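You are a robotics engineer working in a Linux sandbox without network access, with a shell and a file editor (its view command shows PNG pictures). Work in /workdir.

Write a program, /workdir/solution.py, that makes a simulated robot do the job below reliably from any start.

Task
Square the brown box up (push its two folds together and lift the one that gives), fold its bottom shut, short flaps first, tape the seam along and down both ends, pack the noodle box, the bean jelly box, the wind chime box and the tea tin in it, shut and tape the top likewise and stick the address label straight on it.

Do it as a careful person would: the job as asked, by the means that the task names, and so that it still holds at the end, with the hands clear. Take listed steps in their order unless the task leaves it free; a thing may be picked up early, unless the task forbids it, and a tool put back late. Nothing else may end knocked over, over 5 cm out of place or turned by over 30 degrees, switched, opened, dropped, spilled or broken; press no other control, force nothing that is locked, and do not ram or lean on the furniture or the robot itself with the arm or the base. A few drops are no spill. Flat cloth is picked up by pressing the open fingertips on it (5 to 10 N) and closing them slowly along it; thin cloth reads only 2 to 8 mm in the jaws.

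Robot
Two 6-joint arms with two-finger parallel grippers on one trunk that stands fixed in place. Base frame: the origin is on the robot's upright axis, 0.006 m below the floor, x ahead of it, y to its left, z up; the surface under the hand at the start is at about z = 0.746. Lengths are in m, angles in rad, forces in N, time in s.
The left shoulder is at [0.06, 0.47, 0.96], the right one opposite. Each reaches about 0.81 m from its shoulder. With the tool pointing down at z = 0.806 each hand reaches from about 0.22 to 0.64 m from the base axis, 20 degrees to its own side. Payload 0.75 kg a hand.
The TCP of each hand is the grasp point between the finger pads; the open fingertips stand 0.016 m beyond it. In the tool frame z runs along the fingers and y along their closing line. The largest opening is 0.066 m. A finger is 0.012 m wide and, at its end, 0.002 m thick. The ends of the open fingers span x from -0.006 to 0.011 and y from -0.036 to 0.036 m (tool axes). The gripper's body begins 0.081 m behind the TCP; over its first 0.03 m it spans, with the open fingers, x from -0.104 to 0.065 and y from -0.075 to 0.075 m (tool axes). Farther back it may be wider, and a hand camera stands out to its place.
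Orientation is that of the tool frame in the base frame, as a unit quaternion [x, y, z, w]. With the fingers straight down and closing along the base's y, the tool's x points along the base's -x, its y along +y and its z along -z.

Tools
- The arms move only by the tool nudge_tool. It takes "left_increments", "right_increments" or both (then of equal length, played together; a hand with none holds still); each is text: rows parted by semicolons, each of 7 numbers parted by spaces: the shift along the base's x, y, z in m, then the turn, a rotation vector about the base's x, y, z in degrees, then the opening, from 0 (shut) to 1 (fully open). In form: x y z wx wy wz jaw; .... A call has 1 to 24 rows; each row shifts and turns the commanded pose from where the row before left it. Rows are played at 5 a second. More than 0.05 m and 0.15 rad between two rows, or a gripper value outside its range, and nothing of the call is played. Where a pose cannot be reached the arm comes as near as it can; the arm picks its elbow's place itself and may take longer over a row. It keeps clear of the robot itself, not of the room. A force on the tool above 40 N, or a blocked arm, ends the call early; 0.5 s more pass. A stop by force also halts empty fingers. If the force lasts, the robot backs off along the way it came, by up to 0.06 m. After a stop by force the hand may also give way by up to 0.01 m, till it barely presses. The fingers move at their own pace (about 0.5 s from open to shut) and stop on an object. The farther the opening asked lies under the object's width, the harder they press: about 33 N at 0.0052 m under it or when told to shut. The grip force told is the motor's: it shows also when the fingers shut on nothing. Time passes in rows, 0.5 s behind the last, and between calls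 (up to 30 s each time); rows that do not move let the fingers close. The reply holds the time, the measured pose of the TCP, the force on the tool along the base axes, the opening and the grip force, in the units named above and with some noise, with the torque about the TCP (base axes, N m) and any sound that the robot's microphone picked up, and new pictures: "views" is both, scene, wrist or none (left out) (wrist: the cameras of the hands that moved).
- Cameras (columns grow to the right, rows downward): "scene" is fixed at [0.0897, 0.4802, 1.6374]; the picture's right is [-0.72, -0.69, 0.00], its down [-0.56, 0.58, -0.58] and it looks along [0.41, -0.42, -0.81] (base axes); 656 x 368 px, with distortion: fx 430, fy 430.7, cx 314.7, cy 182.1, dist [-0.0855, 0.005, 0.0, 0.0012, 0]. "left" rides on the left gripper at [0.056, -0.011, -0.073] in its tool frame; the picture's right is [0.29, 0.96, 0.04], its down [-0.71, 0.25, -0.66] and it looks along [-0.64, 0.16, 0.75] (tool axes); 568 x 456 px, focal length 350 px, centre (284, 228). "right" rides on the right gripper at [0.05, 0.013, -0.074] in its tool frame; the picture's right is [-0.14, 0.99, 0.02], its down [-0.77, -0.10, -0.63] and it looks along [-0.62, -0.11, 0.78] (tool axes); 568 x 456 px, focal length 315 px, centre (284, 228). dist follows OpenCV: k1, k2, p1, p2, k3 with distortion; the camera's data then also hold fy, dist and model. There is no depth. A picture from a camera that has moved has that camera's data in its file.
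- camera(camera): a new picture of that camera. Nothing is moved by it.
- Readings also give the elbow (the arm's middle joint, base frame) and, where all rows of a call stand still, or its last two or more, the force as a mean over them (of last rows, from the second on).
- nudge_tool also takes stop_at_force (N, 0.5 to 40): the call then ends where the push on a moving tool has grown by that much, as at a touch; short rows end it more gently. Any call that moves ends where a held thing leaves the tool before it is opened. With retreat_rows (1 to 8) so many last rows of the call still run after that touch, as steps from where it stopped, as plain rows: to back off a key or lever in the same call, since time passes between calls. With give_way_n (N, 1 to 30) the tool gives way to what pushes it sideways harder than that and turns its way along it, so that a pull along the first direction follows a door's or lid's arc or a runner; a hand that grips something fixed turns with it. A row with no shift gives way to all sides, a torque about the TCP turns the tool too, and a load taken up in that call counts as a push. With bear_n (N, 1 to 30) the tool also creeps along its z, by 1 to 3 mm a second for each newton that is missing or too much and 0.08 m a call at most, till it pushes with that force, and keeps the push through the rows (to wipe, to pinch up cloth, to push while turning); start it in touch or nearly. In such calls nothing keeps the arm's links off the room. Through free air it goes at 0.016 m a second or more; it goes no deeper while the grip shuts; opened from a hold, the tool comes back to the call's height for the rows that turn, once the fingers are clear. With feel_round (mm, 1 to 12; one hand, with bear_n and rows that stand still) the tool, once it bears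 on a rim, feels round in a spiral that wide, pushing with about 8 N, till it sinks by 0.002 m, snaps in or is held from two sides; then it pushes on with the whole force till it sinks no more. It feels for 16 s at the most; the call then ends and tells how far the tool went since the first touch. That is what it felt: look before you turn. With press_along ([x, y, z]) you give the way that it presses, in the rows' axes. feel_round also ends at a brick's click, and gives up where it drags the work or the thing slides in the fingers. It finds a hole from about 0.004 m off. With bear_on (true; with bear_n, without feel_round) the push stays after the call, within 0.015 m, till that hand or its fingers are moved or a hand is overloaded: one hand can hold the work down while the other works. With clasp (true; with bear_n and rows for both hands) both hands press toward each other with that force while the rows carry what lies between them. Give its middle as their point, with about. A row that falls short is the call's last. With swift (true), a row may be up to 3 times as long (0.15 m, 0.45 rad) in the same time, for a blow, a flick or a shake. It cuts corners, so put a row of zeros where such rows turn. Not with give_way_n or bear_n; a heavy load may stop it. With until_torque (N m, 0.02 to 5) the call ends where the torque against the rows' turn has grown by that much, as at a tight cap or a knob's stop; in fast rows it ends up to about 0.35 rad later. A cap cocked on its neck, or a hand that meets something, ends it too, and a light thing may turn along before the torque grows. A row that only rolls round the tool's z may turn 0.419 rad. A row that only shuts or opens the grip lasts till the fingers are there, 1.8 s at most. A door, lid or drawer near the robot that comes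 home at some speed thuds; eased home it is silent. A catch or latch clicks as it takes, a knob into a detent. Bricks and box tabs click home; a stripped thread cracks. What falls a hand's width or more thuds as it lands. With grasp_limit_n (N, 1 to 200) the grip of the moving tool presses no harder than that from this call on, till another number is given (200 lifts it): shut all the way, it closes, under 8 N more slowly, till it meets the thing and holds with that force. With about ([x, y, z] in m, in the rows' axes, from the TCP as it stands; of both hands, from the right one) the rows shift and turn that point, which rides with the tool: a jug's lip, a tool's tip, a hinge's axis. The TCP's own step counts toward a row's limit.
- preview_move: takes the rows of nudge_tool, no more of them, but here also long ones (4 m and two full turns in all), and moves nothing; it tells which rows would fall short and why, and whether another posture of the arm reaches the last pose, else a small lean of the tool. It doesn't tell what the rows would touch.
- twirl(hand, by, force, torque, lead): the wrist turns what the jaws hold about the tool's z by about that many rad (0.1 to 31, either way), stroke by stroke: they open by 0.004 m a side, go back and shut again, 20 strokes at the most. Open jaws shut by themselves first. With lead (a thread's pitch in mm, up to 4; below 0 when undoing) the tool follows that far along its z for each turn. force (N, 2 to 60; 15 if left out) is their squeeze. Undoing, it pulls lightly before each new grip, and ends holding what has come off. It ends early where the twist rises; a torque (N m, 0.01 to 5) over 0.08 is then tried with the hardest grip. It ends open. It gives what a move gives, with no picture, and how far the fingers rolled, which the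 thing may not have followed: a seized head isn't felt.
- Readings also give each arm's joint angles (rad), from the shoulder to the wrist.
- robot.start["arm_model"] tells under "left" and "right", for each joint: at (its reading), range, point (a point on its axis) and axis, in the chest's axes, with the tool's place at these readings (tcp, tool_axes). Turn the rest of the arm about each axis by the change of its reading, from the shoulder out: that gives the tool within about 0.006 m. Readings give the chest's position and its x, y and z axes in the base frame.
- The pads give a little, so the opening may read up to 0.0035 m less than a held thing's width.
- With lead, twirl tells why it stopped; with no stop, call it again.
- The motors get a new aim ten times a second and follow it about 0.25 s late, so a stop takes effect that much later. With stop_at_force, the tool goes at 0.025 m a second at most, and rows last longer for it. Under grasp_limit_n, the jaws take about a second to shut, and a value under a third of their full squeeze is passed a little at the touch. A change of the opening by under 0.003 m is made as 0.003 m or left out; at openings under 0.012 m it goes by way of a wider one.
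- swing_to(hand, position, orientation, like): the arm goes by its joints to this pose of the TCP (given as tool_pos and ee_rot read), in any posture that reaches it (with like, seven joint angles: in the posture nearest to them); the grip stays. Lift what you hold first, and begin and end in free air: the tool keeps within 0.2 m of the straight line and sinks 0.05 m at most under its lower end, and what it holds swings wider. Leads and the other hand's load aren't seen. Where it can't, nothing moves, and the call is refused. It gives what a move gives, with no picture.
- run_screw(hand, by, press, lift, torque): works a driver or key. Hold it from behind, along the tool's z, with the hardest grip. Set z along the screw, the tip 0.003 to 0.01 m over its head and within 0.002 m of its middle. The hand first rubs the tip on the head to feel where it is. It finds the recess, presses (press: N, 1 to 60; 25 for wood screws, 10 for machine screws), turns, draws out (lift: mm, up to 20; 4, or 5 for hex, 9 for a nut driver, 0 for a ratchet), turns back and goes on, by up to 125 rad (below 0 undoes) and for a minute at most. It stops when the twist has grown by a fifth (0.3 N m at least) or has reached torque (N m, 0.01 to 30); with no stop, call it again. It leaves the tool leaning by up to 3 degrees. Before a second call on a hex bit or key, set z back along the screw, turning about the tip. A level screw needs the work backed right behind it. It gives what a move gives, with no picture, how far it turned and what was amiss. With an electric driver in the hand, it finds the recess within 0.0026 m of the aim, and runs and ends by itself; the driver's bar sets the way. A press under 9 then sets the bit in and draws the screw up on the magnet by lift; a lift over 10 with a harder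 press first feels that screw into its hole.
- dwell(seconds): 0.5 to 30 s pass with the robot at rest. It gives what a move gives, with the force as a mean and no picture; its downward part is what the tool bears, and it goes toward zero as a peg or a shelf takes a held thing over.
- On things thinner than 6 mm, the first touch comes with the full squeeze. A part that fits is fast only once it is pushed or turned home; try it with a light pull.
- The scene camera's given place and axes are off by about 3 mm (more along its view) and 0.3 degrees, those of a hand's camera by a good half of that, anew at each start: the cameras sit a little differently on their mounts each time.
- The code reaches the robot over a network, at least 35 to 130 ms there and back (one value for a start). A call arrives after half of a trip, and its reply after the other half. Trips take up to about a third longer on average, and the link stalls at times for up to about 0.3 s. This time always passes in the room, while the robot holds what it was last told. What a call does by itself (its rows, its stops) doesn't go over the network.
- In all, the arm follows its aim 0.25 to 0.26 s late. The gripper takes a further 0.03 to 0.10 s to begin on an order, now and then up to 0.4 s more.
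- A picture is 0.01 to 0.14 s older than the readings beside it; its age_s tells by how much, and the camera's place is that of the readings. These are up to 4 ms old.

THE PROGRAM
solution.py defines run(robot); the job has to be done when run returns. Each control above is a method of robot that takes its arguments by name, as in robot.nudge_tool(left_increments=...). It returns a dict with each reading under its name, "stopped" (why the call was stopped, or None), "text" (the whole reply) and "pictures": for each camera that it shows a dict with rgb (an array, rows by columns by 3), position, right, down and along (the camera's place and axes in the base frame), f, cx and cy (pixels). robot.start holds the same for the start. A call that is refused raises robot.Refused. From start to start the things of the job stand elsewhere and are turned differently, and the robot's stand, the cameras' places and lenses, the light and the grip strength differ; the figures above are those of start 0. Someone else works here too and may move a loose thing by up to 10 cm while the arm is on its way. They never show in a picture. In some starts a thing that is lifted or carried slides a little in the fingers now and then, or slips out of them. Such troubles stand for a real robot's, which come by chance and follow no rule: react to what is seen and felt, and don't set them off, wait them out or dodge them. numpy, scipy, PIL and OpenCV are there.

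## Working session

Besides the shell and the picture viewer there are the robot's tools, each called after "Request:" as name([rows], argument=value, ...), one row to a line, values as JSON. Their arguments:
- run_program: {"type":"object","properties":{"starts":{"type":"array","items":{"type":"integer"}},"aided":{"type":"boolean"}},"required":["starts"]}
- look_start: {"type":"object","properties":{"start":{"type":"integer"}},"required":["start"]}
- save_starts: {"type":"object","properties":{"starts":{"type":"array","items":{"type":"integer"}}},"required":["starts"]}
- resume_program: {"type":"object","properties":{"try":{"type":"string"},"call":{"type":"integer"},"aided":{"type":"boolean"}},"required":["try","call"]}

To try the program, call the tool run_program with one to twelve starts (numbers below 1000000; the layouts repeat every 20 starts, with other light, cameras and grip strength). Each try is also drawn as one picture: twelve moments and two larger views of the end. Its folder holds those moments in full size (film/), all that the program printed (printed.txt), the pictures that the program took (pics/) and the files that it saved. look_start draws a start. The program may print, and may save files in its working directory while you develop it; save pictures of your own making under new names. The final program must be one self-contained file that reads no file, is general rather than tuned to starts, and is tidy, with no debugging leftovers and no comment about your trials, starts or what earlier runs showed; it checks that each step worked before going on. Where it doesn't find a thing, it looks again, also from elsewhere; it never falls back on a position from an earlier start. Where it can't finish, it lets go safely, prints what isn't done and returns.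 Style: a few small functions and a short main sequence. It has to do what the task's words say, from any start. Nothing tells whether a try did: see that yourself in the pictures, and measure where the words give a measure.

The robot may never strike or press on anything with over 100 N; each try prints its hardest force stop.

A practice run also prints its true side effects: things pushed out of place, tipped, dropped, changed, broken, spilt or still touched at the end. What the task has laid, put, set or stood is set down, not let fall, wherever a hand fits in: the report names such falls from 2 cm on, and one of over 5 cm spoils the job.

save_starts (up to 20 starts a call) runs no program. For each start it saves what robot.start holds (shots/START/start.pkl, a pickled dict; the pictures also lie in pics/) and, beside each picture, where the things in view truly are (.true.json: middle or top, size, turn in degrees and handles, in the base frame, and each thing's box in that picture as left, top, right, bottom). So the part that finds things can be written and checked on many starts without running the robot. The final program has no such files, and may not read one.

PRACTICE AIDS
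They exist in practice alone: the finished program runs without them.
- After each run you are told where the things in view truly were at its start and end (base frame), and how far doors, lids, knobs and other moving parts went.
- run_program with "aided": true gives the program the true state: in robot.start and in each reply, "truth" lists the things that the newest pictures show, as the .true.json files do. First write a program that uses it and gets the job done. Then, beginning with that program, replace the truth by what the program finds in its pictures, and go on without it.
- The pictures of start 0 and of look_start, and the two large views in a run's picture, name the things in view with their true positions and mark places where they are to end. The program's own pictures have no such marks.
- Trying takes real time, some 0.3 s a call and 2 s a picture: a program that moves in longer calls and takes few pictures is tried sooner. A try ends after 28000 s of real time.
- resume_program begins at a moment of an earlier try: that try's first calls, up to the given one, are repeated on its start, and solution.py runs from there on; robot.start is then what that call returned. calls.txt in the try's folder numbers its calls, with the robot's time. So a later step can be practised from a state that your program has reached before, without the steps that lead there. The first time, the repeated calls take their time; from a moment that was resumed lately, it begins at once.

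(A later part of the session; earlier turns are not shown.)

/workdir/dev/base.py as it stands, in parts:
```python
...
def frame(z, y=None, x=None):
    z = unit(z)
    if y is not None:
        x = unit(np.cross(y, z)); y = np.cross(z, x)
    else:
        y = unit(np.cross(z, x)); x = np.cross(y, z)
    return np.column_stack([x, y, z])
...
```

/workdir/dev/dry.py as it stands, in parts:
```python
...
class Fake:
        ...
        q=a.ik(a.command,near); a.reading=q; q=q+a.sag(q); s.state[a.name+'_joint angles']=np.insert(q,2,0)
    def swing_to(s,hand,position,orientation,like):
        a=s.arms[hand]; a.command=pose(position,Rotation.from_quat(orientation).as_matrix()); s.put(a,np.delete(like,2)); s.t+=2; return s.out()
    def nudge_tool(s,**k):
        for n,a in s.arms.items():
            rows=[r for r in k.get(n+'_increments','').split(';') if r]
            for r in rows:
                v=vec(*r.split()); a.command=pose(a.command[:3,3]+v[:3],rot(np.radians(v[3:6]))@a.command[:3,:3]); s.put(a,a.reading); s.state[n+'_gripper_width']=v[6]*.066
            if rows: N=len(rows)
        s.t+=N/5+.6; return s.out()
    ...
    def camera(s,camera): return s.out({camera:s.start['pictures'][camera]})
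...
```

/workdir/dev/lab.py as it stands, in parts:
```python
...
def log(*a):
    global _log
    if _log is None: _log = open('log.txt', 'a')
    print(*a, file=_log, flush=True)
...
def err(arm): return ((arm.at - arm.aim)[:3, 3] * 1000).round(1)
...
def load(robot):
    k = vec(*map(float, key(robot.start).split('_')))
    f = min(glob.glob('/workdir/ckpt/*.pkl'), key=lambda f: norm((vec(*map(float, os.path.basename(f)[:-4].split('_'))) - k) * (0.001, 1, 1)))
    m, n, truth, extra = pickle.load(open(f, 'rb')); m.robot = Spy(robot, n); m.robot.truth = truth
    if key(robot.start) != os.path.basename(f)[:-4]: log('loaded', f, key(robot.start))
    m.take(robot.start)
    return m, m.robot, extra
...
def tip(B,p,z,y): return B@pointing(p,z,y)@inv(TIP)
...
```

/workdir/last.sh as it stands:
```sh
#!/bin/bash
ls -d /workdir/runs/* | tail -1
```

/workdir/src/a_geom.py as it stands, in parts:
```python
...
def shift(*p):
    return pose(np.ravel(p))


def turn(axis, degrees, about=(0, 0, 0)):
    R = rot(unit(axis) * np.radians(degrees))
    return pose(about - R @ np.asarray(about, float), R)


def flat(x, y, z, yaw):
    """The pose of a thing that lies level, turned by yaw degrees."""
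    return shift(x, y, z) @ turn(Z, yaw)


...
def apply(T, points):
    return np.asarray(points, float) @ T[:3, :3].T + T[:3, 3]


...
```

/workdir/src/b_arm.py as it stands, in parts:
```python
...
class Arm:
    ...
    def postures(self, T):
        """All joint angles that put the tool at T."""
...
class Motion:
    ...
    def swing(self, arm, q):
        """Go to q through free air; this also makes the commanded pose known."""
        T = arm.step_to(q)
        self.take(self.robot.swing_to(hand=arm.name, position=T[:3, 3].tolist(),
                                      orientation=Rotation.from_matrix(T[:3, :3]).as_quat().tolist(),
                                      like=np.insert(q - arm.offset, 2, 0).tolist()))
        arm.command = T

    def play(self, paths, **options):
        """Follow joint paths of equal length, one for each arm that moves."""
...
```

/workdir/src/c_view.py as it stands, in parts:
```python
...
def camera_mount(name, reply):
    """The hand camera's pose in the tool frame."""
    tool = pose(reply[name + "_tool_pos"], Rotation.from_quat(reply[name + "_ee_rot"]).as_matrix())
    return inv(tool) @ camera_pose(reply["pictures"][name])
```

View /workdir/tmp/a.png

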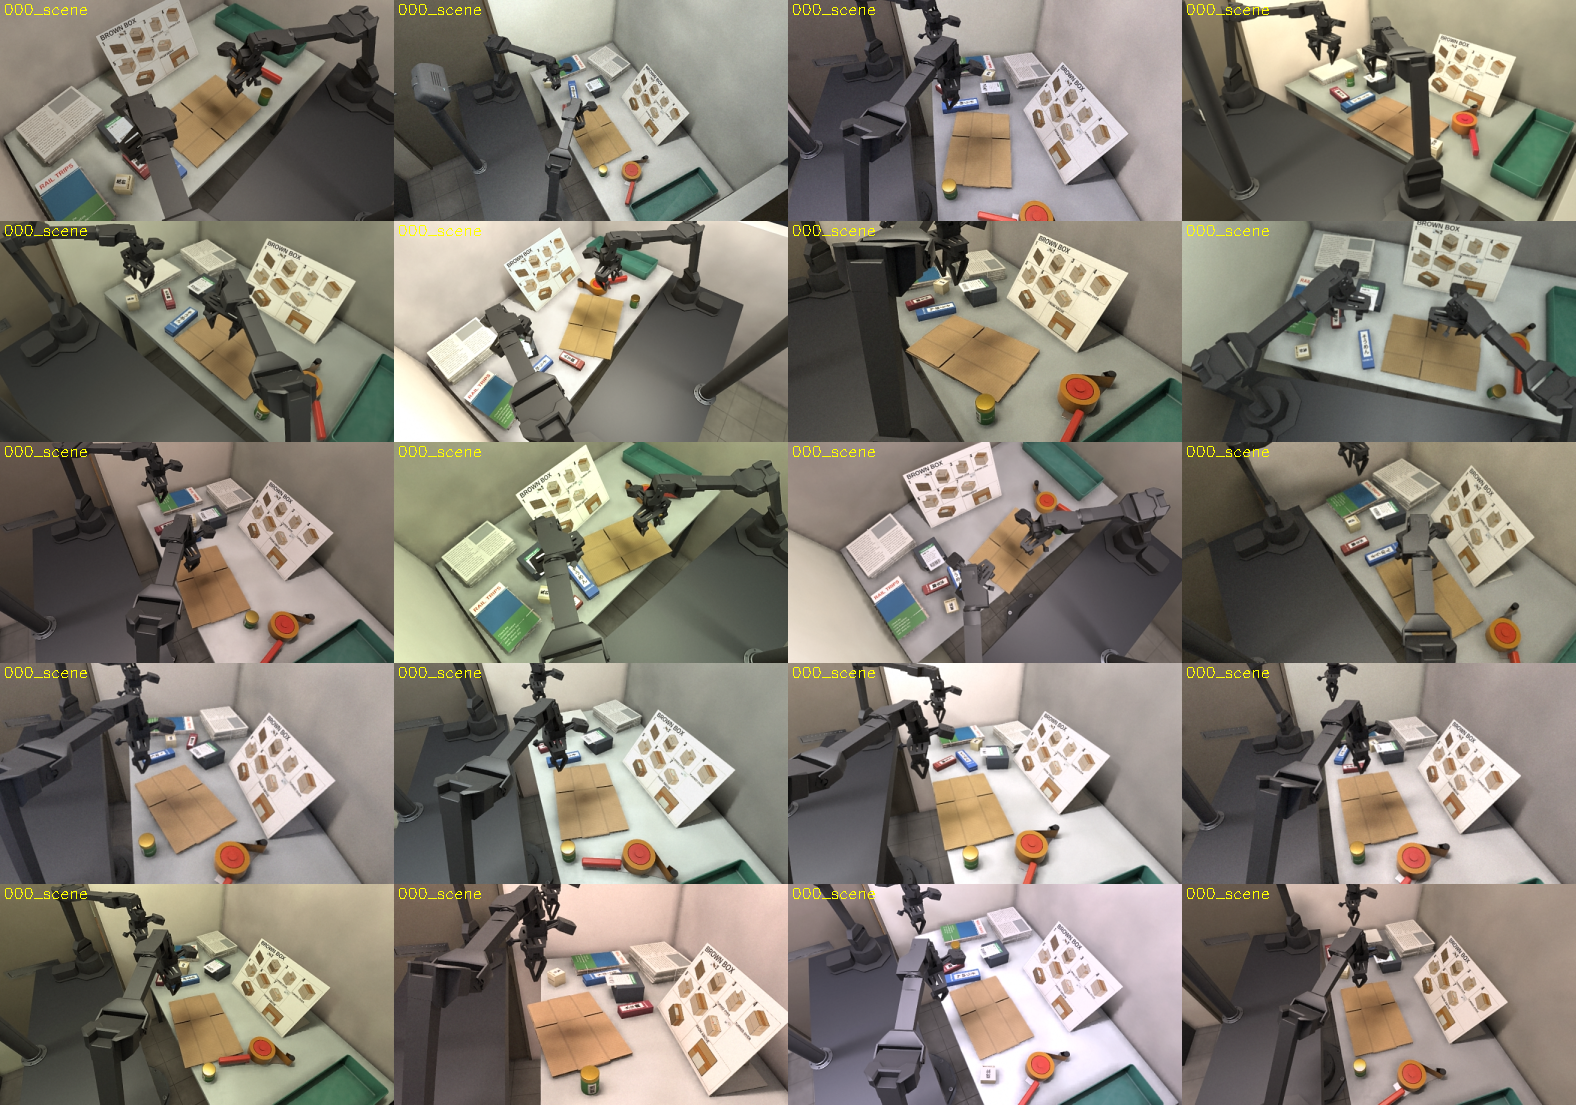

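```bash
cd /workdir && cat > solution.py <<'EOF'
import sys; sys.path.insert(0,'/workdir/dev')
from lab import *
@guard
def run(robot):
    m,spy,e=load(robot); L,R=m.arms
    m.go(L,shift(0,.15,.1)@L.aim)
    Lb=flat(.31,-.04,.9175,-97)
    def press(z,roll=0): return tip(Lb,(0,0,z),(-sin(60),0,-cos(60)),-Y)@turn(Z,roll)
    R.jaw=1
    m.go(R,press(.05)); m.swing(R,R.goal); log('free',err(R),R.goal)
    for roll in (0,40):
      for z in (0,-.01,-.02,-.03,-.04,-.05):
        try:
            m.go(R,press(z,roll),speed=.05); log(roll,z,err(R),R.q-R.goal,R.force,m.reply['right_torque'])
            m.play({R:[R.goal]*2}); log('    again',err(R),R.force)
        except Trouble as t: log(t,err(R)); break
      m.go(R,press(.05)); log('free',err(R)); m.swing(R,R.goal); log('swung',err(R))
    T=tip(flat(.36,.036,.9175,-90),(0,-.043,.006),(0,cos(30),-sin(30)),Z); log(L.postures(T))
EOF
python3 dev/dry.py label3
```

```text
dry ok t=40
```

Request:
resume_program(try="052_start7", call=235, aided=true)

```text
start 7: the program ran to its end; ended at 381 s after 28 calls; force stops 1, the hardest at 40 N; side effects: none; picture: runs/053_start7/film.png
truly, at the start (base frame, m): brown box middle [0.408, 0.0, 0.734], turned -92.0 degrees; noodle box middle [0.359, 0.19, 0.747], turned -71.0 degrees; brown box inside top [0.363, 0.002, 0.815], turned -92.0 degrees; bean jelly box middle [0.491, 0.348, 0.746], turned 104.0 degrees; wind chime box middle [0.297, 0.438, 0.758], turned -158.0 degrees; tea tin middle [0.269, -0.338, 0.766], turned -99.0 degrees; address label middle [0.567, 0.223, 0.807], turned -92.0 degrees; brown box back wall middle [0.401, -0.16, 0.743], turned to 178.0 degrees (shut 90.0, open 0.0); brown box back top flap middle [0.493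, -0.164, 0.743], turned to 0.0 degrees (shut 90.0, open 0.0); brown box back bottom flap middle [0.31, -0.156, 0.743], turned to 0.0 degrees (shut 90.0, open 0.0); brown box left wall middle [0.409, 0.035, 0.74], turned to 2.0 degrees (shut 90.0, open 0.0); brown box front top flap middle [0.499, -0.004, 0.734], turned to 0.0 degrees (shut 90.0, open 0.0); brown box front bottom flap middle [0.317, 0.003, 0.734], turned to 0.0 degrees (shut 90.0, open 0.0); brown box left top flap middle [0.497, 0.031, 0.74], turned to 0.0 degrees (shut 90.0, open 0.0); brown box left bottom flap middle [0.322, 0.038, 0.74], turned to 0.0 degrees (shut 90.0, open 0.0); red tape gun middle [0.432, -0.417, 0.761], turned -4.0 degrees
truly, at the end (base frame, m): brown box middle [0.326, 0.084, 0.863], turned 173.0 degrees; noodle box middle [0.36, 0.189, 0.747], turned -71.0 degrees; brown box inside top [0.315, 0.003, 0.908], turned 173.0 degrees; bean jelly box middle [0.491, 0.348, 0.746], turned 104.0 degrees; wind chime box middle [0.297, 0.438, 0.758], turned -158.0 degrees; tea tin middle [0.269, -0.338, 0.766], turned -99.0 degrees; address label middle [0.358, 0.047, 0.916], turned -90.0 degrees; brown box back bottom flap middle [0.304, -0.037, 0.914], turned to 90.3 degrees (shut 90.0, open 0.0); brown box front bottom flap middle [0.32, 0.044, 0.914], turned to 89.6 degrees (shut 90.0, open 0.0); brown box left bottom flap middle [0.388, -0.005, 0.909], turned to 91.5 degrees (shut 90.0, open 0.0); brown box right bottom flap middle [0.236, 0.011, 0.909], turned to 91.6 degrees (shut 90.0, open 0.0); brown box back wall middle [0.299, -0.077, 0.863], turned to 92.4 degrees (shut 90.0, open 0.0); brown box right wall middle [0.196, 0.018, 0.863], turned to 87.6 degrees (shut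 90.0, open 0.0); brown box right top flap middle [0.196, 0.018, 0.776], turned to 0.0 degrees (shut 90.0, open 0.0)
truly, parts that move: brown box back wall turns from 90 (shut) to 0 (open) degrees: 178 at the start, 92.4 to 178 on the way, 92.4 at the end; brown box back top flap turns from 90 (shut) to 0 (open) degrees: 0 at the start, -8.3 to 0 on the way, -2 at the end; brown box back bottom flap turns from 90 (shut) to 0 (open) degrees: 0 at the start, 0 to 90.3 on the way, 90.3 at the end; brown box left wall turns from 90 (shut) to 0 (open) degrees: 2 at the start, 2 to 87.6 on the way, 87.6 at the end; brown box front top flap turns from 90 (shut) to 0 (open) degrees: 0 at the start, 0 to 0 on the way, 0 at the end; brown box front bottom flap turns from 90 (shut) to 0 (open) degrees: 0 at the start, 0 to 89.6 on the way, 89.6 at the end; brown box left top flap turns from 90 (shut) to 0 (open) degrees: 0 at the start, 0 to 0 on the way, 0 at the end; brown box left bottom flap turns from 90 (shut) to 0 (open) degrees: 0 at the start, 0 to 91.5 on the way, 91.5 at the end
```

```bash
cd /workdir && cat $(./last.sh)/log.txt
```

```text
loaded /workdir/ckpt/345.9_1.2464_1.3951.pkl 345.9_1.2468_1.3945
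free [ 1.6  1.9 -1.4] [ 0.825  0.103  2.086  1.572  0.53  -1.917]
0 0 [1.1 5.1 4.9] [ 0.004  0.003 -0.017 -0.002  0.005  0.01 ] [1.8 2.4 6.1] [-0.22, -0.05, -0.19]
    again [0.9 4.7 4.4] [2.4 2.6 7.4]
0 -0.01 [ 2.1  7.4 13.8] [ 0.004 -0.009 -0.023  0.004  0.011  0.015] [ 2.4  3.4 13.4] [-0.12, -0.04, -0.1]
    again [ 2.2  7.4 13.8] [ 1.5  3.2 12.9]
0 -0.02 [ 3.6  9.8 23.5] [ 0.004 -0.023 -0.029  0.006  0.016  0.022] [ 1.7  3.  19.6] [-0.11, 0.07, -0.1]
    again [ 3.7  9.8 22.7] [ 2.2  3.5 18.8]
0 -0.03 [ 4.7 11.3 32.8] [ 0.004 -0.04  -0.031  0.008  0.018  0.033] [ 0.2  0.9 25.6] [-0.13, 0.14, -0.12]
    again [ 4.7 11.3 32.8] [ 0.9  1.2 24.6]
0 -0.04 [ 5.7 13.2 41.8] [ 0.004 -0.055 -0.033  0.014  0.025  0.04 ] [-0.7  1.9 30.9] [-0.06, 0.27, -0.11]
    again [ 5.7 13.2 41.8] [-1.1  0.3 30.9]
0 -0.05 [ 7.7 15.6 51.7] [ 0.004 -0.069 -0.036  0.026  0.033  0.037] [-0.9  1.6 37.6] [0.02, 0.45, -0.08]
    again [ 7.6 15.8 51.6] [ 0.1  1.4 36.6]
free [-0.1  2.6 -0.9]
swung [ 0.3  2.6 -0.8]
40 0 [ 5.   5.6 20.6] [-0.003 -0.023 -0.022  0.007  0.012 -0.012] [ 1.   0.7 16.5] [-0.38, -0.48, -0.16]
    again [ 5.2  5.7 20.9] [ 1.4  0.7 17.7]
40 -0.01 [ 5.5  7.4 29.3] [-0.002 -0.037 -0.025  0.014  0.016 -0.009] [ 1.  -1.2 24.2] [-0.4, -0.49, -0.22]
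    again [ 5.5  7.7 29.9] [-0.1 -0.6 24. ]
40 -0.02 [ 5.9  9.9 39.5] [-0.    -0.053 -0.029  0.017  0.021 -0.018] [ 0.3 -1.1 30.1] [-0.43, -0.58, -0.22]
    again [ 5.9  9.8 39.3] [-0.6 -1.7 30.5]
40 -0.03 [ 5.3 12.9 47.8] [ 0.004 -0.066 -0.033  0.017  0.025 -0.021] [-2.1 -2.4 35.8] [-0.43, -0.65, -0.21]
    again [ 5.2 13.3 47.7] [-2.8 -2.3 35.2]
  # 261 nudge_tool ['stopped in row 2 (right hand): the force on the tool passed its limit at 40 N (the readings are from after the stop); the commanded pose is now the measured one']
a move was cut short: stopped in row 2 (right hand): the force on the tool passed its limit at 40 N (the readings are from after the stop); the commanded pose is now the measured one [0. 0. 0.]
free [0.1 3.6 6.9]
swung [0.1 4.6 7.9]
[array([ 1.413,  0.484,  1.673, -1.191,  1.17 ,  0.466]), array([ 1.413,  0.484,  1.673,  1.95 , -1.17 , -2.675])]
```

```bash
cd /workdir && python3 - <<'EOF'
import sys; sys.path.insert(0,'/workdir/dev')
from lab import *
for s in range(0,20,2):
    st=pickle.load(open(f'/workdir/shots/{s}/start.pkl','rb'))
    o=[]
    for n in('left','right'):
        C=camera_mount(n,st); p=st['pictures'][n]; v=apply(inv(C),(0.003,0,.016))
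        o+= [C[:3,3],C[:3,2].round(2),round(p['f']),p['rgb'].shape[:2],'tiprow',round(v[1]/v[2]*p['f']+p['cy']),'dist' in p]
    print(s,*o,vec(*st['left_tool_pos']).round(2),vec(*st['right_tool_pos']).round(2))
print([k for k in st],[k for k in st['pictures']['left']])
for s in range(20):
    st=pickle.load(open(f'/workdir/shots/{s}/start.pkl','rb')); p=st['pictures']['scene']; print(s,vec(*p['position']).round(2),round(p['f']),end=' | ')
EOF
cat tmp/pnp.py | head -50
```

```text
0 [ 0.056 -0.01  -0.072] [-0.64  0.16  0.75] 350 (456, 568) tiprow 165 False [ 0.049  0.014 -0.073] [-0.62 -0.11  0.78] 315 (456, 568) tiprow 168 False [0.36 0.32 1.03] [ 0.35 -0.06  0.98]
2 [ 0.053 -0.018 -0.072] [-0.6   0.23  0.76] 352 (456, 568) tiprow 170 False [ 0.049  0.008 -0.072] [-0.61 -0.1   0.79] 353 (456, 568) tiprow 165 False [0.36 0.22 1.05] [ 0.35 -0.07  1.02]
4 [ 0.044 -0.015 -0.07 ] [-0.55  0.09  0.83] 347 (456, 568) tiprow 186 False [ 0.054  0.017 -0.073] [-0.51 -0.17  0.84] 358 (456, 568) tiprow 220 False [0.33 0.33 1.  ] [ 0.35 -0.03  0.99]
6 [ 0.047 -0.016 -0.075] [-0.62  0.11  0.78] 380 (456, 568) tiprow 148 False [ 0.045  0.017 -0.069] [-0.54 -0.13  0.83] 360 (456, 568) tiprow 190 False [0.31 0.17 1.05] [ 0.33 -0.12  1.05]
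8 [ 0.044 -0.014 -0.071] [-0.58  0.19  0.79] 308 (456, 568) tiprow 165 False [ 0.047  0.009 -0.069] [-0.62 -0.16  0.77] 376 (456, 568) tiprow 149 False [0.37 0.25 1.06] [ 0.35 -0.06  0.97]
10 [ 0.047 -0.016 -0.073] [-0.56  0.19  0.81] 313 (456, 568) tiprow 183 False [ 0.053  0.016 -0.073] [-0.63 -0.19  0.75] 343 (456, 568) tiprow 166 False [0.37 0.19 1.02] [ 0.34 -0.08  0.98]
12 [ 0.052 -0.015 -0.072] [-0.58  0.2   0.79] 317 (456, 568) tiprow 186 False [ 0.048  0.018 -0.071] [-0.55 -0.19  0.81] 337 (456, 568) tiprow 188 False [0.36 0.21 1.03] [ 0.33 -0.13  1.  ]
14 [ 0.046 -0.016 -0.07 ] [-0.65  0.14  0.75] 331 (456, 568) tiprow 152 False [ 0.047  0.015 -0.068] [-0.54 -0.15  0.83] 313 (456, 568) tiprow 200 False [0.43 0.31 1.  ] [ 0.34 -0.09  1.01]
16 [ 0.046 -0.013 -0.069] [-0.56  0.18  0.81] 355 (456, 568) tiprow 176 False [ 0.053  0.019 -0.074] [-0.56 -0.14  0.82] 352 (456, 568) tiprow 203 False [0.31 0.17 1.06] [ 0.34 -0.08  1.04]
18 [ 0.046 -0.016 -0.072] [-0.51  0.18  0.84] 345 (456, 568) tiprow 199 False [ 0.051  0.012 -0.071] [-0.59 -0.15  0.79] 352 (456, 568) tiprow 179 False [0.32 0.27 1.07] [ 0.29 -0.05  1.04]
['stopped', 'text', 'clock', 'left_tool_pos', 'left_ee_rot', 'left_contact_force', 'left_torque', 'left_gripper_width', 'left_grasp_force', 'left_joint angles', 'left_elbow', 'right_tool_pos', 'right_ee_rot', 'right_contact_force', 'right_torque', 'right_gripper_width', 'right_grasp_force', 'right_joint angles', 'right_elbow', 'chest position', 'chest axes', 'pictures', 'arm_model'] ['position', 'right', 'down', 'along', 'f', 'cx', 'cy', 'age_s', 'rgb']
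0 [0.09 0.48 1.64] 430 | 1 [ 0.08 -0.8   2.32] 480 | 2 [ 0.29 -0.64  1.53] 370 | 3 [-0.42 -0.71  1.54] 489 | 4 [-0.1  -0.31  1.6 ] 432 | 5 [0.01 0.46 1.66] 351 | 6 [ 0.08 -0.69  1.37] 439 | 7 [0.02 0.07 1.83] 461 | 8 [ 0.17 -0.51  1.62] 361 | 9 [0.07 0.43 1.63] 376 | 10 [0.25 0.25 1.81] 370 | 11 [ 0.04 -0.33  1.65] 434 | 12 [ 0.3  -0.69  1.46] 376 | 13 [ 0.27 -0.63  1.5 ] 369 | 14 [ 0.39 -0.65  1.43] 358 | 15 [ 0.26 -0.59  1.44] 351 | 16 [ 0.2  -0.59  1.53] 326 | 17 [ 0.28 -0.71  1.41] 475 | 18 [ 0.24 -0.51  1.66] 376 | 19 [ 0.3  -0.57  1.59] 341 | import sys,pickle; sys.path.insert(0,'dev')
from vis0 import *
def model(d):
    # d: long flap v, short flap v, left u, right u, slot short side, slot long side
    P=[];T=[];N=[]
    def ztop(u): return np.where(u<0.045,0.008+(u+0.115)/0.16*0.0056,0.0136)
    def seg(a,b,n):
        k=int(np.linalg.norm(np.subtract(b,a))/0.005+0.5) if False else n[2]
        for t in np.linspace(0.06,0.94,k):
            p=np.array(a)*(1-t)+np.array(b)*t; P.append([*p,ztop(p[0])]); T.append([*unit(np.subtract(b,a)),0]); N.append([n[0],n[1],0])
    for s in (1,-1):
        seg((0.05,s*d[0]),(0.27,s*d[0]),(0,s,30)); seg((-0.11,s*d[1]),(0.04,s*d[1]),(0,s,20))
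        seg((d[2],s*0.052),(d[2],s*0.125),(-1,0,10)); seg((d[3],s*0.055),(d[3],s*0.13),(1,0,10))
        seg((d[4],s*0.055),(d[4],s*0.125),(1,0,10)); seg((d[5],s*0.055),(d[5],s*0.125),(-1,0,10))
    seg((-0.115,-0.045),(-0.115,0.045),(-1,0,12)); seg((0.275,-0.045),(0.275,0.045),(1,0,12))
    return np.array(P,float),np.array(T,float),np.array(N,float)
def measure(v,P,T,N,pos,R,span):
    u=v.project(P,pos,R); t=v.project(P+T*1e-3,pos,R)-u; t/=np.linalg.norm(t,axis=1)[:,None]+1e-9
    n=np.c_[-t[:,1],t[:,0]]; n*=np.sign(((v.project(P+N*1e-3,pos,R)-u)*n).sum(1))[:,None]
    s=np.arange(-span-3,span+3.01,0.5); I=v.sample(u[:,None]+n[:,None]*s[None,:,None])
    ok=~np.isnan(I).any((1,2)); I=np.nan_to_num(I)
    w=I[...,0]-I[...,2]
    g=-gaussian_filter1d(w,1.5,axis=1,order=1); g[:,:6]=0; g[:,-6:]=0
    k=g.argmax(1).clip(6,len(s)-7); i=np.arange(len(P)); a,b,c=g[i,k-1],g[i,k],g[i,k+1]
    off=s[k]+0.25*(a-c)/(a-2*b+c-1e-9)
    ok&=(b>3)&(v.sample((u+n*off[:,None])[None],v.free)[0]>0.5)
    return u+n*off[:,None],n,ok
if __name__=='__main__':
  for st in (4,7):
    D=pickle.load(open(f'runs/005_start{st}/log.pkl','rb'))
    Tr={t['name']:t for t in D['start']['truth']}; c=np.array(Tr['brown box']['centre'])-[0,0,0.002]
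    dd=np.subtract(Tr['brown box back wall']['pivot'],Tr['brown box left wall']['centre']); B=rz(np.arctan2(dd[1],dd[0]))
    d=vec(0.132,0.128,-0.111,0.274,0.041,0.046)
    E=[e for e in D['log'] if 'pic' in e]
    for h in ('left','right'):
        dark=np.median([e['pic']['rgb'].max(2) for e in E if e['h']==h],0)<85
        for e in E:
            if e['h']==h: e['v']=View(e['pic']); e['v'].free=1-cv2.dilate(dark.astype(np.float32),np.ones((9,9))); e['x']=np.zeros(6); e['tcp']=np.array(e['r2'][h+'_tool_pos'])
    def pose(e,x): Q=rmat(x[:3]); return e['tcp']+x[3:]+Q@(e['v'].pos-e['tcp']),Q@e['v'].R
    def res(e,x,d):
        P=model(d)[0]@B.T+c; m,n,ok=e['m']; return ((e['v'].project(P,*pose(e,x))-m)*n).sum(1)[ok]
    for rep in range(2):
      P,T,N=model(d); P=P@B.T+c; T=T@B.T; N=N@B.T
      for e in E:
        for span in ((35,25,12,6,3,2) if rep==0 else (2,)):
            e['m']=m,n,ok=measure(e['v'],P,T,N,*pose(e,e['x']),span)
            s=least_squares(lambda x:((e['v'].project(P,*pose(e,x))-m)*n).sum(1)[ok],e['x'],loss='cauchy',f_scale=span/6,x_scale=[1,1,1,.3,.3,.3]); e['x']=s.x; e['rms']=np.median(np.abs(s.fun)); e['n']=ok.sum()
      # dims by Schur
      H=np.zeros((6,6));g=np.zeros(6)
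      for e in E:
```

```bash
cd /workdir && mkdir -p old && cp -r src old/src1 && cp dev/lab.py old/lab1.py && cat > src/a_geom.py <<'EOF'
"""Makes up a shipping box with two arms, packs it, tapes it shut and labels it.

Poses are 4 x 4 matrices in the robot's base frame. Lengths are in m, joint angles in rad and
all other angles in degrees.
"""
import itertools
from collections import namedtuple
from functools import cached_property, lru_cache

import cv2
import numpy as np
from scipy.optimize import least_squares
from scipy.spatial import cKDTree
from scipy.spatial.transform import Rotation


class Trouble(Exception):
    """A step did not work."""


# ---------------------------------------------------------------- geometry

X, Y, Z = np.eye(3)
BASE = np.eye(4)
CUBE = np.array(list(itertools.product((-0.5, 0.5), repeat=3)))
DRUM = np.array([(np.cos(a) / 2, np.sin(a) / 2, z) for z in (-0.5, 0.5) for a in np.arange(24) * np.pi / 12])


def vec(*values):
    return np.array(values, float)


def norm(v):
    return float(np.linalg.norm(v))


def unit(v):
    return np.asarray(v, float) / norm(v)


def sin(degrees):
    return np.sin(np.radians(degrees))


def cos(degrees):
    return np.cos(np.radians(degrees))


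def wrap(degrees, period=360):
    return (degrees + period / 2) % period - period / 2


def rot(rotation_vector):
    return cv2.Rodrigues(np.asarray(rotation_vector, float))[0]


def rotvec(T):
    return Rotation.from_matrix(T[:3, :3]).as_rotvec()


def pose(p, R=BASE[:3, :3]):
    T = np.eye(4)
    T[:3, :3], T[:3, 3] = R, p
    return T


def shift(*p):
    return pose(np.ravel(p))


def turn(axis, degrees):
    return pose(0, rot(axis * np.radians(degrees)))


def level(x, y, z, yaw):
    """The pose of a thing that lies level."""
    return shift(x, y, z) @ turn(Z, yaw)


def yaw_of(T):
    return float(np.degrees(np.arctan2(T[1, 0], T[0, 0])))


def inv(T):
    return pose(-T[:3, :3].T @ T[:3, 3], T[:3, :3].T)


def apply(T, points):
    return np.asarray(points, float) @ T[:3, :3].T + T[:3, 3]


def pointing(p, z, y):
    """The pose at p with its z axis along z and its y axis as near to y as can be."""
    z = unit(z)
    x = unit(np.cross(y, z))
    return pose(p, np.column_stack([x, np.cross(z, x), z]))


def blend(A, B, t):
    return pose(A[:3, 3] * (1 - t) + B[:3, 3] * t, rot(rotvec(B @ inv(A)) * t) @ A[:3, :3])


def apart(A, B):
    """Distance and angle (rad) between two poses."""
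    return vec(norm(A[:3, 3] - B[:3, 3]), np.arccos(np.clip((np.sum(A[:3, :3] * B[:3, :3]) - 1) / 2, -1, 1)))


class Block(namedtuple("Block", "T size shape", defaults=[CUBE])):
    """A cuboid or a cylinder, centred on its pose."""

    @property
    def corners(self):
        return apply(self.T, self.shape * self.size)

    def moved(self, T):
        return self._replace(T=T @ self.T)

    def gap(self, points):
        """How far the nearest of the points lies outside."""
        local = np.abs((points - self.T[:3, 3]) @ self.T[:3, :3])
        if len(self.shape) > len(CUBE):
            local[:, 0], local[:, 1] = np.hypot(local[:, 0], local[:, 1]), 0
        beyond = local - self.size / 2
        outside = np.maximum(beyond, 0)
        return np.sqrt(np.einsum("ij,ij->i", outside, outside).min()) or beyond.max(1).min()


def span(T, low, high, shape=CUBE):
    """The block between two opposite corners that are given in the frame T."""
    return Block(T @ shift(np.add(low, high) / 2), np.abs(np.subtract(high, low)), shape)


def skin(corners, spacing=0.012):
    """Points all over the faces of a body with eight corners."""
    counts = [int(norm(corners[k] - corners[0]) / spacing) + 2 for k in (4, 2, 1)]
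    grid = np.array(list(itertools.product(*(np.linspace(-1, 1, n) for n in counts))))
    grid = grid[np.abs(grid).max(1) > 0.999]
    return np.prod(0.5 + grid[:, None] * CUBE, axis=2) @ corners


def clearance(points, blocks, enough=0.03):
    """The least gap between the points and the blocks; a gap over `enough` counts as that."""
    middle = points.mean(0, keepdims=True)
    reach = np.sqrt(np.square(points - middle).sum(1).max()) + enough
    return min([enough] + [block.gap(points) for block in blocks if block.gap(middle) < reach])


EOF
cat > src/b_arm.py <<'EOF'
# ---------------------------------------------------------------- arms

UPPER_ARM, FOREARM, HAND, CRANK = 0.3059, 0.300, 0.200, 0.1965
JOINT_LOW = vec(-3.0, -1.78, 0.06, -3.0, -1.8, -3.0)
JOINT_HIGH = vec(3.0, 1.19, 3.05, 3.0, 2.15, 3.0)
FRICTION = vec(0.002, 0.016, 0.005, 0.002, 0.003, 0.003)  # how far a joint trails its command
STIFFNESS = vec(110, 270, 700, 85, 140, 16)  # N m / rad
LEVER = vec(0.5, 0.5, 0.4, 0.2, 0.22, 0.12)  # about how far a joint moves the hand, m / rad
PARKED = vec(-0.1, -0.4, 1.8, 0, 1.6, 0)
OPEN = 0.066
TIP = shift(0.003, 0, 0.016)  # midway between the fingertips, in the tool frame

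Plan = namedtuple("Plan", "cost q way choice")


def tip_at(T, p, z, y):
    """The tool pose with the fingertips at p, the fingers along z and closing along y, all in the frame T."""
    return T @ pointing(p, z, y) @ inv(TIP)


def finger_parts(opening):
    """The corners of the two fingers in the tool frame."""
    sections = [((-0.002, 0.008), (0.0, 0.002), 0.016), ((-0.03, 0.03), (0.005, 0.031), -0.054),
                ((-0.03, 0.03), (0.0, 0.031), -0.072)]
    return [np.array([(xs[i], side * (opening / 2 + ys[j]), z) for i in (0, 1) for j in (0, 1) for xs, ys, z in ends])
            for side in (-1, 1) for ends in zip(sections, sections[1:])]


PALM = [span(BASE, low, high).corners for low, high in (
    ((-0.02, -0.075, -0.096), (0.02, 0.075, -0.072)), ((-0.035, -0.04, -0.2), (0.035, 0.04, -0.096)),
    ((0.02, -0.03, -0.11), (0.068, 0.03, -0.067)), ((-0.117, -0.027, -0.145), (-0.035, 0.027, -0.092)))]


@lru_cache(maxsize=None)
def hand_skin(opening):
    return np.vstack([skin(part, 0.011) for part in finger_parts(opening)] + [skin(part, 0.016) for part in PALM])


class Arm:
    """Kinematics and state of one arm. Joint angles are the true ones unless named otherwise."""

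    def __init__(self, name, start):
        self.name = name
        self.sign = -1.0 if name == "left" else 1.0
        self.shoulder = np.add(start["chest position"], start["arm_model"][name]["point"][1])
        tool = pose(start[name + "_tool_pos"], Rotation.from_quat(start[name + "_ee_rot"]).as_matrix())
        self.camera = inv(tool) @ camera_pose(start["pictures"][name])
        self.offset = np.zeros(6)  # true joint angles less their readings
        self.opening = OPEN
        self.carry()
        self.read(start)
        self.lose_track()

    def read(self, reply):
        self.reading = np.delete(reply[self.name + "_joint angles"], 2)
        self.width = reply[self.name + "_gripper_width"]

    def lose_track(self):
        """Guess the commanded pose from the readings, till the next swing sets it anew."""
        self.lost = True
        self.trim = np.zeros(6)  # lasting difference between reading and command
        self.lead = np.zeros(6)  # how far the command runs ahead to overcome friction
        self.goal = self.q
        self.command = self.step_to(self.q)

    def carry(self, blocks=(), weight=0.0):
        """Note what the hand holds: its blocks in the tool frame, and its weight in N."""
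        self.cargo, self.weight = list(blocks), weight
        self.cargo_skin = [skin(block.corners) if len(block.shape) == len(CUBE) else block.corners for block in blocks]

    @property
    def q(self):
        return self.reading + self.offset

    @property
    def at(self):
        """Where the tool is."""
        return self.fk(self.q)

    @property
    def aim(self):
        """Where the tool was last sent."""
        return self.fk(self.goal)

    def links(self, q):
        """Elbow, wrist and tool pose."""
        base = rot(Z * self.sign * q[0])
        elbow = self.shoulder + base @ vec(np.sin(q[1] + CRANK), 0, np.cos(q[1] + CRANK)) * UPPER_ARM
        fore = base @ rot(Y * (q[1] + q[2]))
        wrist = elbow + fore[:, 2] * FOREARM
        R = fore @ rot(Z * self.sign * q[3]) @ rot(Y * q[4]) @ rot(Z * self.sign * q[5])
        return elbow, wrist, pose(wrist + R[:, 2] * HAND, R)

    def fk(self, q):
        return self.links(q)[2]

    def postures(self, T):
        """All joint angles that put the tool at T."""
        w = T[:3, 3] - T[:3, 2] * HAND - self.shoulder
        d = norm(w)
        if not 0.2 < d < UPPER_ARM + FOREARM - 0.006:
            return []
        yaw, lean = np.arctan2(w[1], w[0]), np.arctan2(np.hypot(w[0], w[1]), w[2])
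        upper = lean - np.arccos((UPPER_ARM ** 2 + d * d - FOREARM ** 2) / (2 * UPPER_ARM * d)) - CRANK
        fore = lean + np.arccos((FOREARM ** 2 + d * d - UPPER_ARM ** 2) / (2 * FOREARM * d))
        M = (rot(Z * yaw) @ rot(Y * fore)).T @ T[:3, :3]
        both = [vec(self.sign * yaw, upper, fore - upper, self.sign * np.arctan2(k * M[1, 2], k * M[0, 2]),
                    k * np.arccos(np.clip(M[2, 2], -1, 1)), self.sign * np.arctan2(k * M[2, 1], -k * M[2, 0]))
                for k in (1, -1)]
        return [q for q in both if np.all((JOINT_LOW < q - self.offset) & (q - self.offset < JOINT_HIGH))]

    def ik(self, T, near):
        found = self.postures(T)
        if not found:
            raise Trouble(f"the {self.name} hand cannot reach {T[:3, 3].round(3)}")
        return min(found, key=lambda q: np.abs(q - near).sum())

    def strain(self, q):
        """How awkward a posture is: stretched out, near a straight wrist or near a stop. 1 is the most to use."""
        stretch = norm(self.links(q)[1] - self.shoulder) + 0.009 * self.weight
        to_stop = np.minimum(q - self.offset - JOINT_LOW, JOINT_HIGH - q + self.offset).min()
        return max((stretch - 0.5) / 0.075, (0.45 - abs(q[4] - self.offset[4])) / 0.25, (0.3 - to_stop) / 0.27, 0)

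    def give(self, q, force, point):
        """How far the joints give under a force at a point of the tool frame."""
        elbow, wrist, T = self.links(q)
        across = rot(Z * self.sign * q[0]) @ Y
        axes = [Z * self.sign, across, across, unit(wrist - elbow) * self.sign,
                T[:3, :3] @ rot(-Z * self.sign * q[5]) @ Y, T[:3, 2] * self.sign]
        levers = apply(T, point) - [self.shoulder, self.shoulder, elbow, wrist, wrist, wrist]
        return np.sum(np.cross(levers, force) * axes, axis=1) / STIFFNESS

    def pressing(self, T, force, point=TIP[:3, 3]):
        """The pose to aim at so that the tool, held up at T, presses with that force."""
        q = self.ik(T, self.goal)
        return self.fk(q + self.give(q, force, point))

    def sag(self, q):
        """How far the joints give under the weight of the arm and its cargo."""
        elbow, wrist, T = self.links(q)
        out = rot(Z * self.sign * q[0]) @ X
        hand, fore = T[:3, 3] - wrist, unit(wrist - elbow)
        pitch_axis = T[:3, :3] @ rot(-Z * self.sign * q[5]) @ Y
        a, b, c = (elbow - self.shoulder) @ out, (wrist - elbow) @ out, hand @ out
        own = vec(0, 0.088 * a + 0.03 * b + 0.025 * c - 0.005, 0.023 * b,
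                  -0.044 * self.sign * np.cross(fore, hand)[2], -0.018 * np.cross(pitch_axis, hand)[2], 0)
        return own + (self.give(q, -self.weight * Z, self.cargo[0].T[:3, 3]) if self.weight else 0)

    def step_to(self, q):
        """Make q the goal and return the command that brings the arm there."""
        self.lead = np.clip(self.lead + 4 * (q - self.goal), -FRICTION, FRICTION)
        self.goal = q
        return self.fk(q - self.offset + self.lead - self.sag(q) - self.trim)

    def hand_points(self, T, tips=True):
        """Points on the hand and its cargo, or on the hand without its fingertips."""
        points = hand_skin(round(max(self.opening, self.width if self.cargo else 0), 3))
        return apply(T, np.vstack([points] + self.cargo_skin) if tips else points[points[:, 2] < -0.03])

    def limbs(self, q):
        """Upper arm and forearm as blocks."""
        elbow, wrist, _ = self.links(q)
        across = rot(Z * self.sign * q[0]) @ Y
        return [Block(pointing((a + b) / 2, b - a, across), vec(thick, 0.09, 0.35))
                for a, b, thick in ((self.shoulder, elbow, 0.13), (elbow, wrist, 0.07))]

    def blocks(self, q):
        """The whole arm as an obstacle."""
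        T = self.fk(q)
        hand = [span(T, part.min(0), part.max(0)) for part in finger_parts(self.opening) + PALM]
        return hand + self.limbs(q) + [block.moved(T) for block in self.cargo]

    def choose(self, way_of, blocks, touched=(), **ranges):
        """The best of the ways way_of(**choice), for all choices from the ranges; early values are preferred.

        A way is a list of tool poses. Only the fingertips and the cargo may come near the touched blocks.
        """
        best = Plan(np.inf, None, None, None)
        for ranks in sorted(itertools.product(*(range(len(values)) for values in ranges.values())), key=sum):
            if 0.06 * sum(ranks) > best.cost:
                break
            choice = {name: values[k] for (name, values), k in zip(ranges.items(), ranks)}
            way = way_of(**choice)
            cost, q = self.effort(way)
            cost += 0.06 * sum(ranks)
            tight = 0.0
            for T in way:
                if cost + tight < best.cost:
                    room = min(clearance(self.hand_points(T), blocks), clearance(self.hand_points(T, False), touched))
                    tight = max(tight, max(1.5 - room / 0.009, 0) ** 2)
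            if cost + tight < best.cost:
                best = Plan(cost + tight, q, way, choice)
        return best

    def effort(self, way):
        """How hard it is on the arm to follow a way, and the posture to begin it in."""
        options = [(np.inf, None)]
        for q in self.postures(way[0]):
            try:
                path = list(itertools.accumulate(way[1:], lambda near, T: self.ik(T, near), initial=q))
            except Trouble:
                continue
            flips = any(np.abs(b - a)[3:].max() > 1.2 + 1.5 * apart(A, B)[1]
                        for a, b, A, B in zip(path, path[1:], way, way[1:]))
            if not flips:
                options.append((max(map(self.strain, path)) ** 3 + 0.15 * norm((q - self.goal) * LEVER), q))
        return min(options, key=lambda option: option[0])

    def exits(self, q):
        """Short chains of postures that lead from q out into free air."""
        T = self.fk(q)
        inward = unit((self.shoulder - T[:3, 3]) * (1, 1, 0))
        chains = [[q]]
        for back, up in itertools.product((0, 0.05), (0, 0.06, 0.14, 0.24)):
            steps = [-back * T[:3, 2]] * (back > 0) + [-back * T[:3, 2] + up * (Z + inward * up)] * (up > 0)
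            if steps and all(self.postures(shift(step) @ T) for step in steps):
                chains.append([q] + [self.ik(shift(step) @ T, q) for step in steps])
        chains = [chain for chain in chains if all(self.strain(k) < max(1, self.strain(q)) for k in chain[1:])]
        return chains + [chain + [vec(chain[-1][0], -0.1, 1.6, *chain[-1][3:])] for chain in chains]

    def route(self, q, blocks):
        """The shortest chain of joint moves from the present goal to q that keeps clear of the blocks."""
        def room(k):
            forearm = self.limbs(k)[1].corners
            return min(clearance(self.hand_points(self.fk(k)), blocks),
                       clearance(np.vstack(np.linspace(forearm[::2], forearm[1::2], 8)), blocks) + 0.01)

        @lru_cache(maxsize=None)
        def free(a, b):
            count = int(norm(np.subtract(a, b) * LEVER) / 0.014) + 2
            return all(room(k) > min(0.02, *(gap - 0.003 + 0.1 * norm((k - end) * LEVER) for end, gap in ends))
                       for k in np.random.default_rng(0).permutation(np.linspace(a, b, count)))

        ends = [(k, room(k)) for k in (self.goal, q)]
        chains = [out + back[::-1] for out, back in itertools.product(self.exits(self.goal), self.exits(q))]
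        for chain in sorted(chains, key=lambda chain: np.linalg.norm(np.diff(chain, axis=0) * LEVER, axis=1).sum()):
            if all(free(tuple(a), tuple(b)) for a, b in zip(chain, chain[1:])):
                return chain
        raise Trouble(f"there is no clear way for the {self.name} arm")


def row_text(A, B, opening):
    return " ".join(f"{v:.6f}" for v in (*(B - A)[:3, 3], *np.degrees(rotvec(B @ inv(A))), min(opening / OPEN, 1)))


class Motion:
    """Moves both arms."""

    def __init__(self, robot):
        self.robot = robot
        self.left, self.right = self.arms = Arm("left", robot.start), Arm("right", robot.start)

    def other(self, arm):
        return self.right if arm is self.left else self.left

    def call(self, control, arms=(), **arguments):
        """Use one of the robot's controls, which moves the given arms."""
        try:
            reply = getattr(self.robot, control)(**arguments)
        except self.robot.Refused as refusal:
            raise Trouble(f"the robot refused a move: {refusal}")
        for arm in self.arms:
            arm.read(reply)
        if reply["stopped"] or "out of reach" in reply["text"]:
            for arm in arms:
                arm.lose_track()
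            raise Trouble(f"a move was cut short: {reply['stopped'] or 'out of reach'}")
        return reply

    def wait(self, seconds):
        self.call("dwell", seconds=seconds)

    def swing(self, arm, q):
        """Go to q through free air; this also makes the commanded pose known."""
        arm.command, arm.lost = arm.step_to(q), False
        self.call("swing_to", [arm], hand=arm.name, position=arm.command[:3, 3].tolist(),
                  orientation=Rotation.from_matrix(arm.command[:3, :3]).as_quat().tolist(),
                  like=np.insert(q - arm.offset, 2, 0).tolist())

    def play(self, paths, **options):
        """Follow joint paths, one for each arm that moves; the shorter path waits at its end."""
        rows = {arm: [] for arm in paths}
        for k in range(max(map(len, paths.values()))):
            targets = {arm: arm.step_to(path[min(k, len(path) - 1)]) for arm, path in paths.items()}
            parts = max(int(max(apart(arm.command, T) / (0.048, 0.145))) + 1 for arm, T in targets.items())
            for arm, T in targets.items():
                way = [blend(arm.command, T, part / parts) for part in range(parts + 1)]
                rows[arm] += [row_text(A, B, arm.opening) for A, B in zip(way, way[1:])]
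                arm.command = T
        count = len(next(iter(rows.values())))
        for chunk in np.array_split(np.arange(count), (count + 23) // 24):
            texts = {arm.name + "_increments": ";".join(rows[arm][k] for k in chunk) for arm in paths}
            self.call("nudge_tool", paths, **texts, **options)

    def move(self, ways, speed=0.1):
        """Go along straight lines through the given poses, the arms keeping in step."""
        paths = {arm: [arm.goal] for arm in ways}
        for targets in zip(*ways.values()):
            legs = {arm: (arm.fk(paths[arm][-1]), T) for arm, T in zip(ways, targets)}
            parts = max(int(max(apart(*leg) / (speed / 5, min(speed * 1.4, 0.13)))) + 1 for leg in legs.values())
            for (arm, leg), k in itertools.product(legs.items(), range(parts)):
                paths[arm].append(arm.ik(blend(*leg, (k + 1) / parts), paths[arm][-1]))
                if np.abs(paths[arm][-1] - paths[arm][-2]).max() > 0.7:
                    raise Trouble(f"the {arm.name} wrist would flip")
        self.play({arm: path[1:] for arm, path in paths.items()})

    def go(self, arm, *way, speed=0.1):
        self.move({arm: way}, speed)

    def travel(self, arm, q, blocks):
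        """Go to the posture q by a clear route."""
        blocks = blocks + self.other(arm).blocks(self.other(arm).q)
        for last_try in (False, False, True):
            chain = arm.route(q, blocks)
            pace = np.maximum(LEVER / (0.025 if arm.cargo else 0.045), 1 / 0.16)
            path = [k for a, b in zip(chain, chain[1:]) for k in np.linspace(a, b, int(norm((b - a) * pace)) + 2)[1:]]
            try:
                if arm.lost:
                    self.swing(arm, path[0])
                return self.play({arm: path})
            except Trouble:
                if last_try:
                    raise

    def settle(self, *arms):
        """In free air, take out what is left between goal and reading."""
        for _ in range(3):
            off = [arm for arm in arms if max(apart(arm.at, arm.aim) / (0.0015, 0.008)) > 1]
            if not off:
                return
            for arm in off:
                error = arm.q - arm.goal
                arm.trim = np.clip(arm.trim + 0.8 * error, -0.04, 0.04)
                arm.lead = np.clip(arm.lead - 4 * error, -FRICTION, FRICTION)
            self.play({arm: [arm.goal] for arm in off})

    def grip(self, arm, opening, force=200):
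        arm.opening = opening
        self.play({arm: [arm.goal] * 2}, grasp_limit_n=force)


EOF
cat > src/c_view.py <<'EOF'
# ---------------------------------------------------------------- pictures


def camera_pose(picture):
    axes = np.column_stack([picture["right"], picture["down"], picture["along"]])
    return pose(picture["position"], Rotation.from_matrix(axes).as_matrix())


class View:
    """A picture with its camera. For a hand camera the pose follows the arm's calibration."""

    def __init__(self, picture, arms, arm=None):
        self.rgb = np.asarray(picture["rgb"])
        self.height, self.width = self.rgb.shape[:2]
        self.f = vec(picture["f"], picture.get("fy", picture["f"]))
        self.c = vec(picture["cx"], picture["cy"]) - 0.5
        self.dist = np.array(picture.get("dist", np.zeros(5)), float)
        self.T = camera_pose(picture)
        self.arm = arm
        self.states = {other: (other.reading, other.width) for other in arms}
EOF
python3 - <<'EOF'
import sys; sys.path.insert(0,'/workdir/dev')
from lab import *
st=pickle.load(open('/workdir/shots/7/start.pkl','rb')); print(st['left_joint angles'],st['left_ee_rot'],st['pictures']['left']['right'],st['pictures']['left']['position'])
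D=pickle.load(open('/workdir/runs/005_start7/log.pkl','rb'))
a=Arm('left',D['start'])
for e in D['log']:
    if 'pic' in e and e['h']=='left':
        r=e['r2']; q=np.delete(r['left_joint angles'],2); C=inv(a.fk(q))@camera_pose(e['pic']); print((C[:3,3]-a.camera[:3,3])*1000,np.degrees(rotvec(C@inv(a.camera))))
EOF
```

```text
[0.688, 0.052, 0.0, 1.428, 0.002, 1.676, 0.686] [0.0, 1.0, 0.003, -0.005] [-0.208  0.978  0.035] [0.297 0.226 1.157]
[ 0.766 -0.033 -0.508] [ 0.008  0.03  -0.018]
[ 0.194 -0.193 -0.281] [-0.045 -0.013  0.014]
[ 0.462 -0.135  0.186] [ 0.016  0.014 -0.12 ]
[ 0.406 -0.294 -0.066] [-0.003  0.129 -0.026]
[-0.006  0.061 -0.3  ] [-0.019 -0.055  0.024]
[-0.27   0.082 -0.74 ] [ 0.004 -0.031 -0.087]
[ 0.525 -0.401 -0.213] [-0.034  0.003  0.035]
[-0.058 -0.007 -0.442] [-0.052 -0.041 -0.049]
[ 0.312 -0.141 -0.989] [ 0.148 -0.119  0.002]
[ 0.453 -0.208 -0.453] [-0.011 -0.074 -0.011]
[ 0.142  0.164 -0.578] [-0.033  0.083 -0.018]
[ 0.2    0.352 -0.605] [ 0.053 -0.071  0.002]
[ 0.219 -0.794 -0.817] [ 0.016 -0.003 -0.013]
[ 0.268  0.147 -0.046] [-0.011  0.083 -0.115]
[ 0.852 -0.179 -0.816] [ 0.194 -0.101  0.128]
[-0.141  0.195 -0.141] [-0.039 -0.039 -0.026]
[-0.116 -0.563 -0.874] [-0.074 -0.002  0.01 ]
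[ 0.304 -0.391 -0.628] [-0.06   0.045 -0.126]
[ 0.453 -0.569 -0.225] [ 0.063  0.184 -0.133]
[ 0.35   0.012 -0.421] [-0.001  0.158 -0.095]
[ 0.284 -0.512 -0.34 ] [ 0.004 -0.054  0.018]
[ 0.08  -0.073 -0.784] [-0.002 -0.066 -0.012]
```

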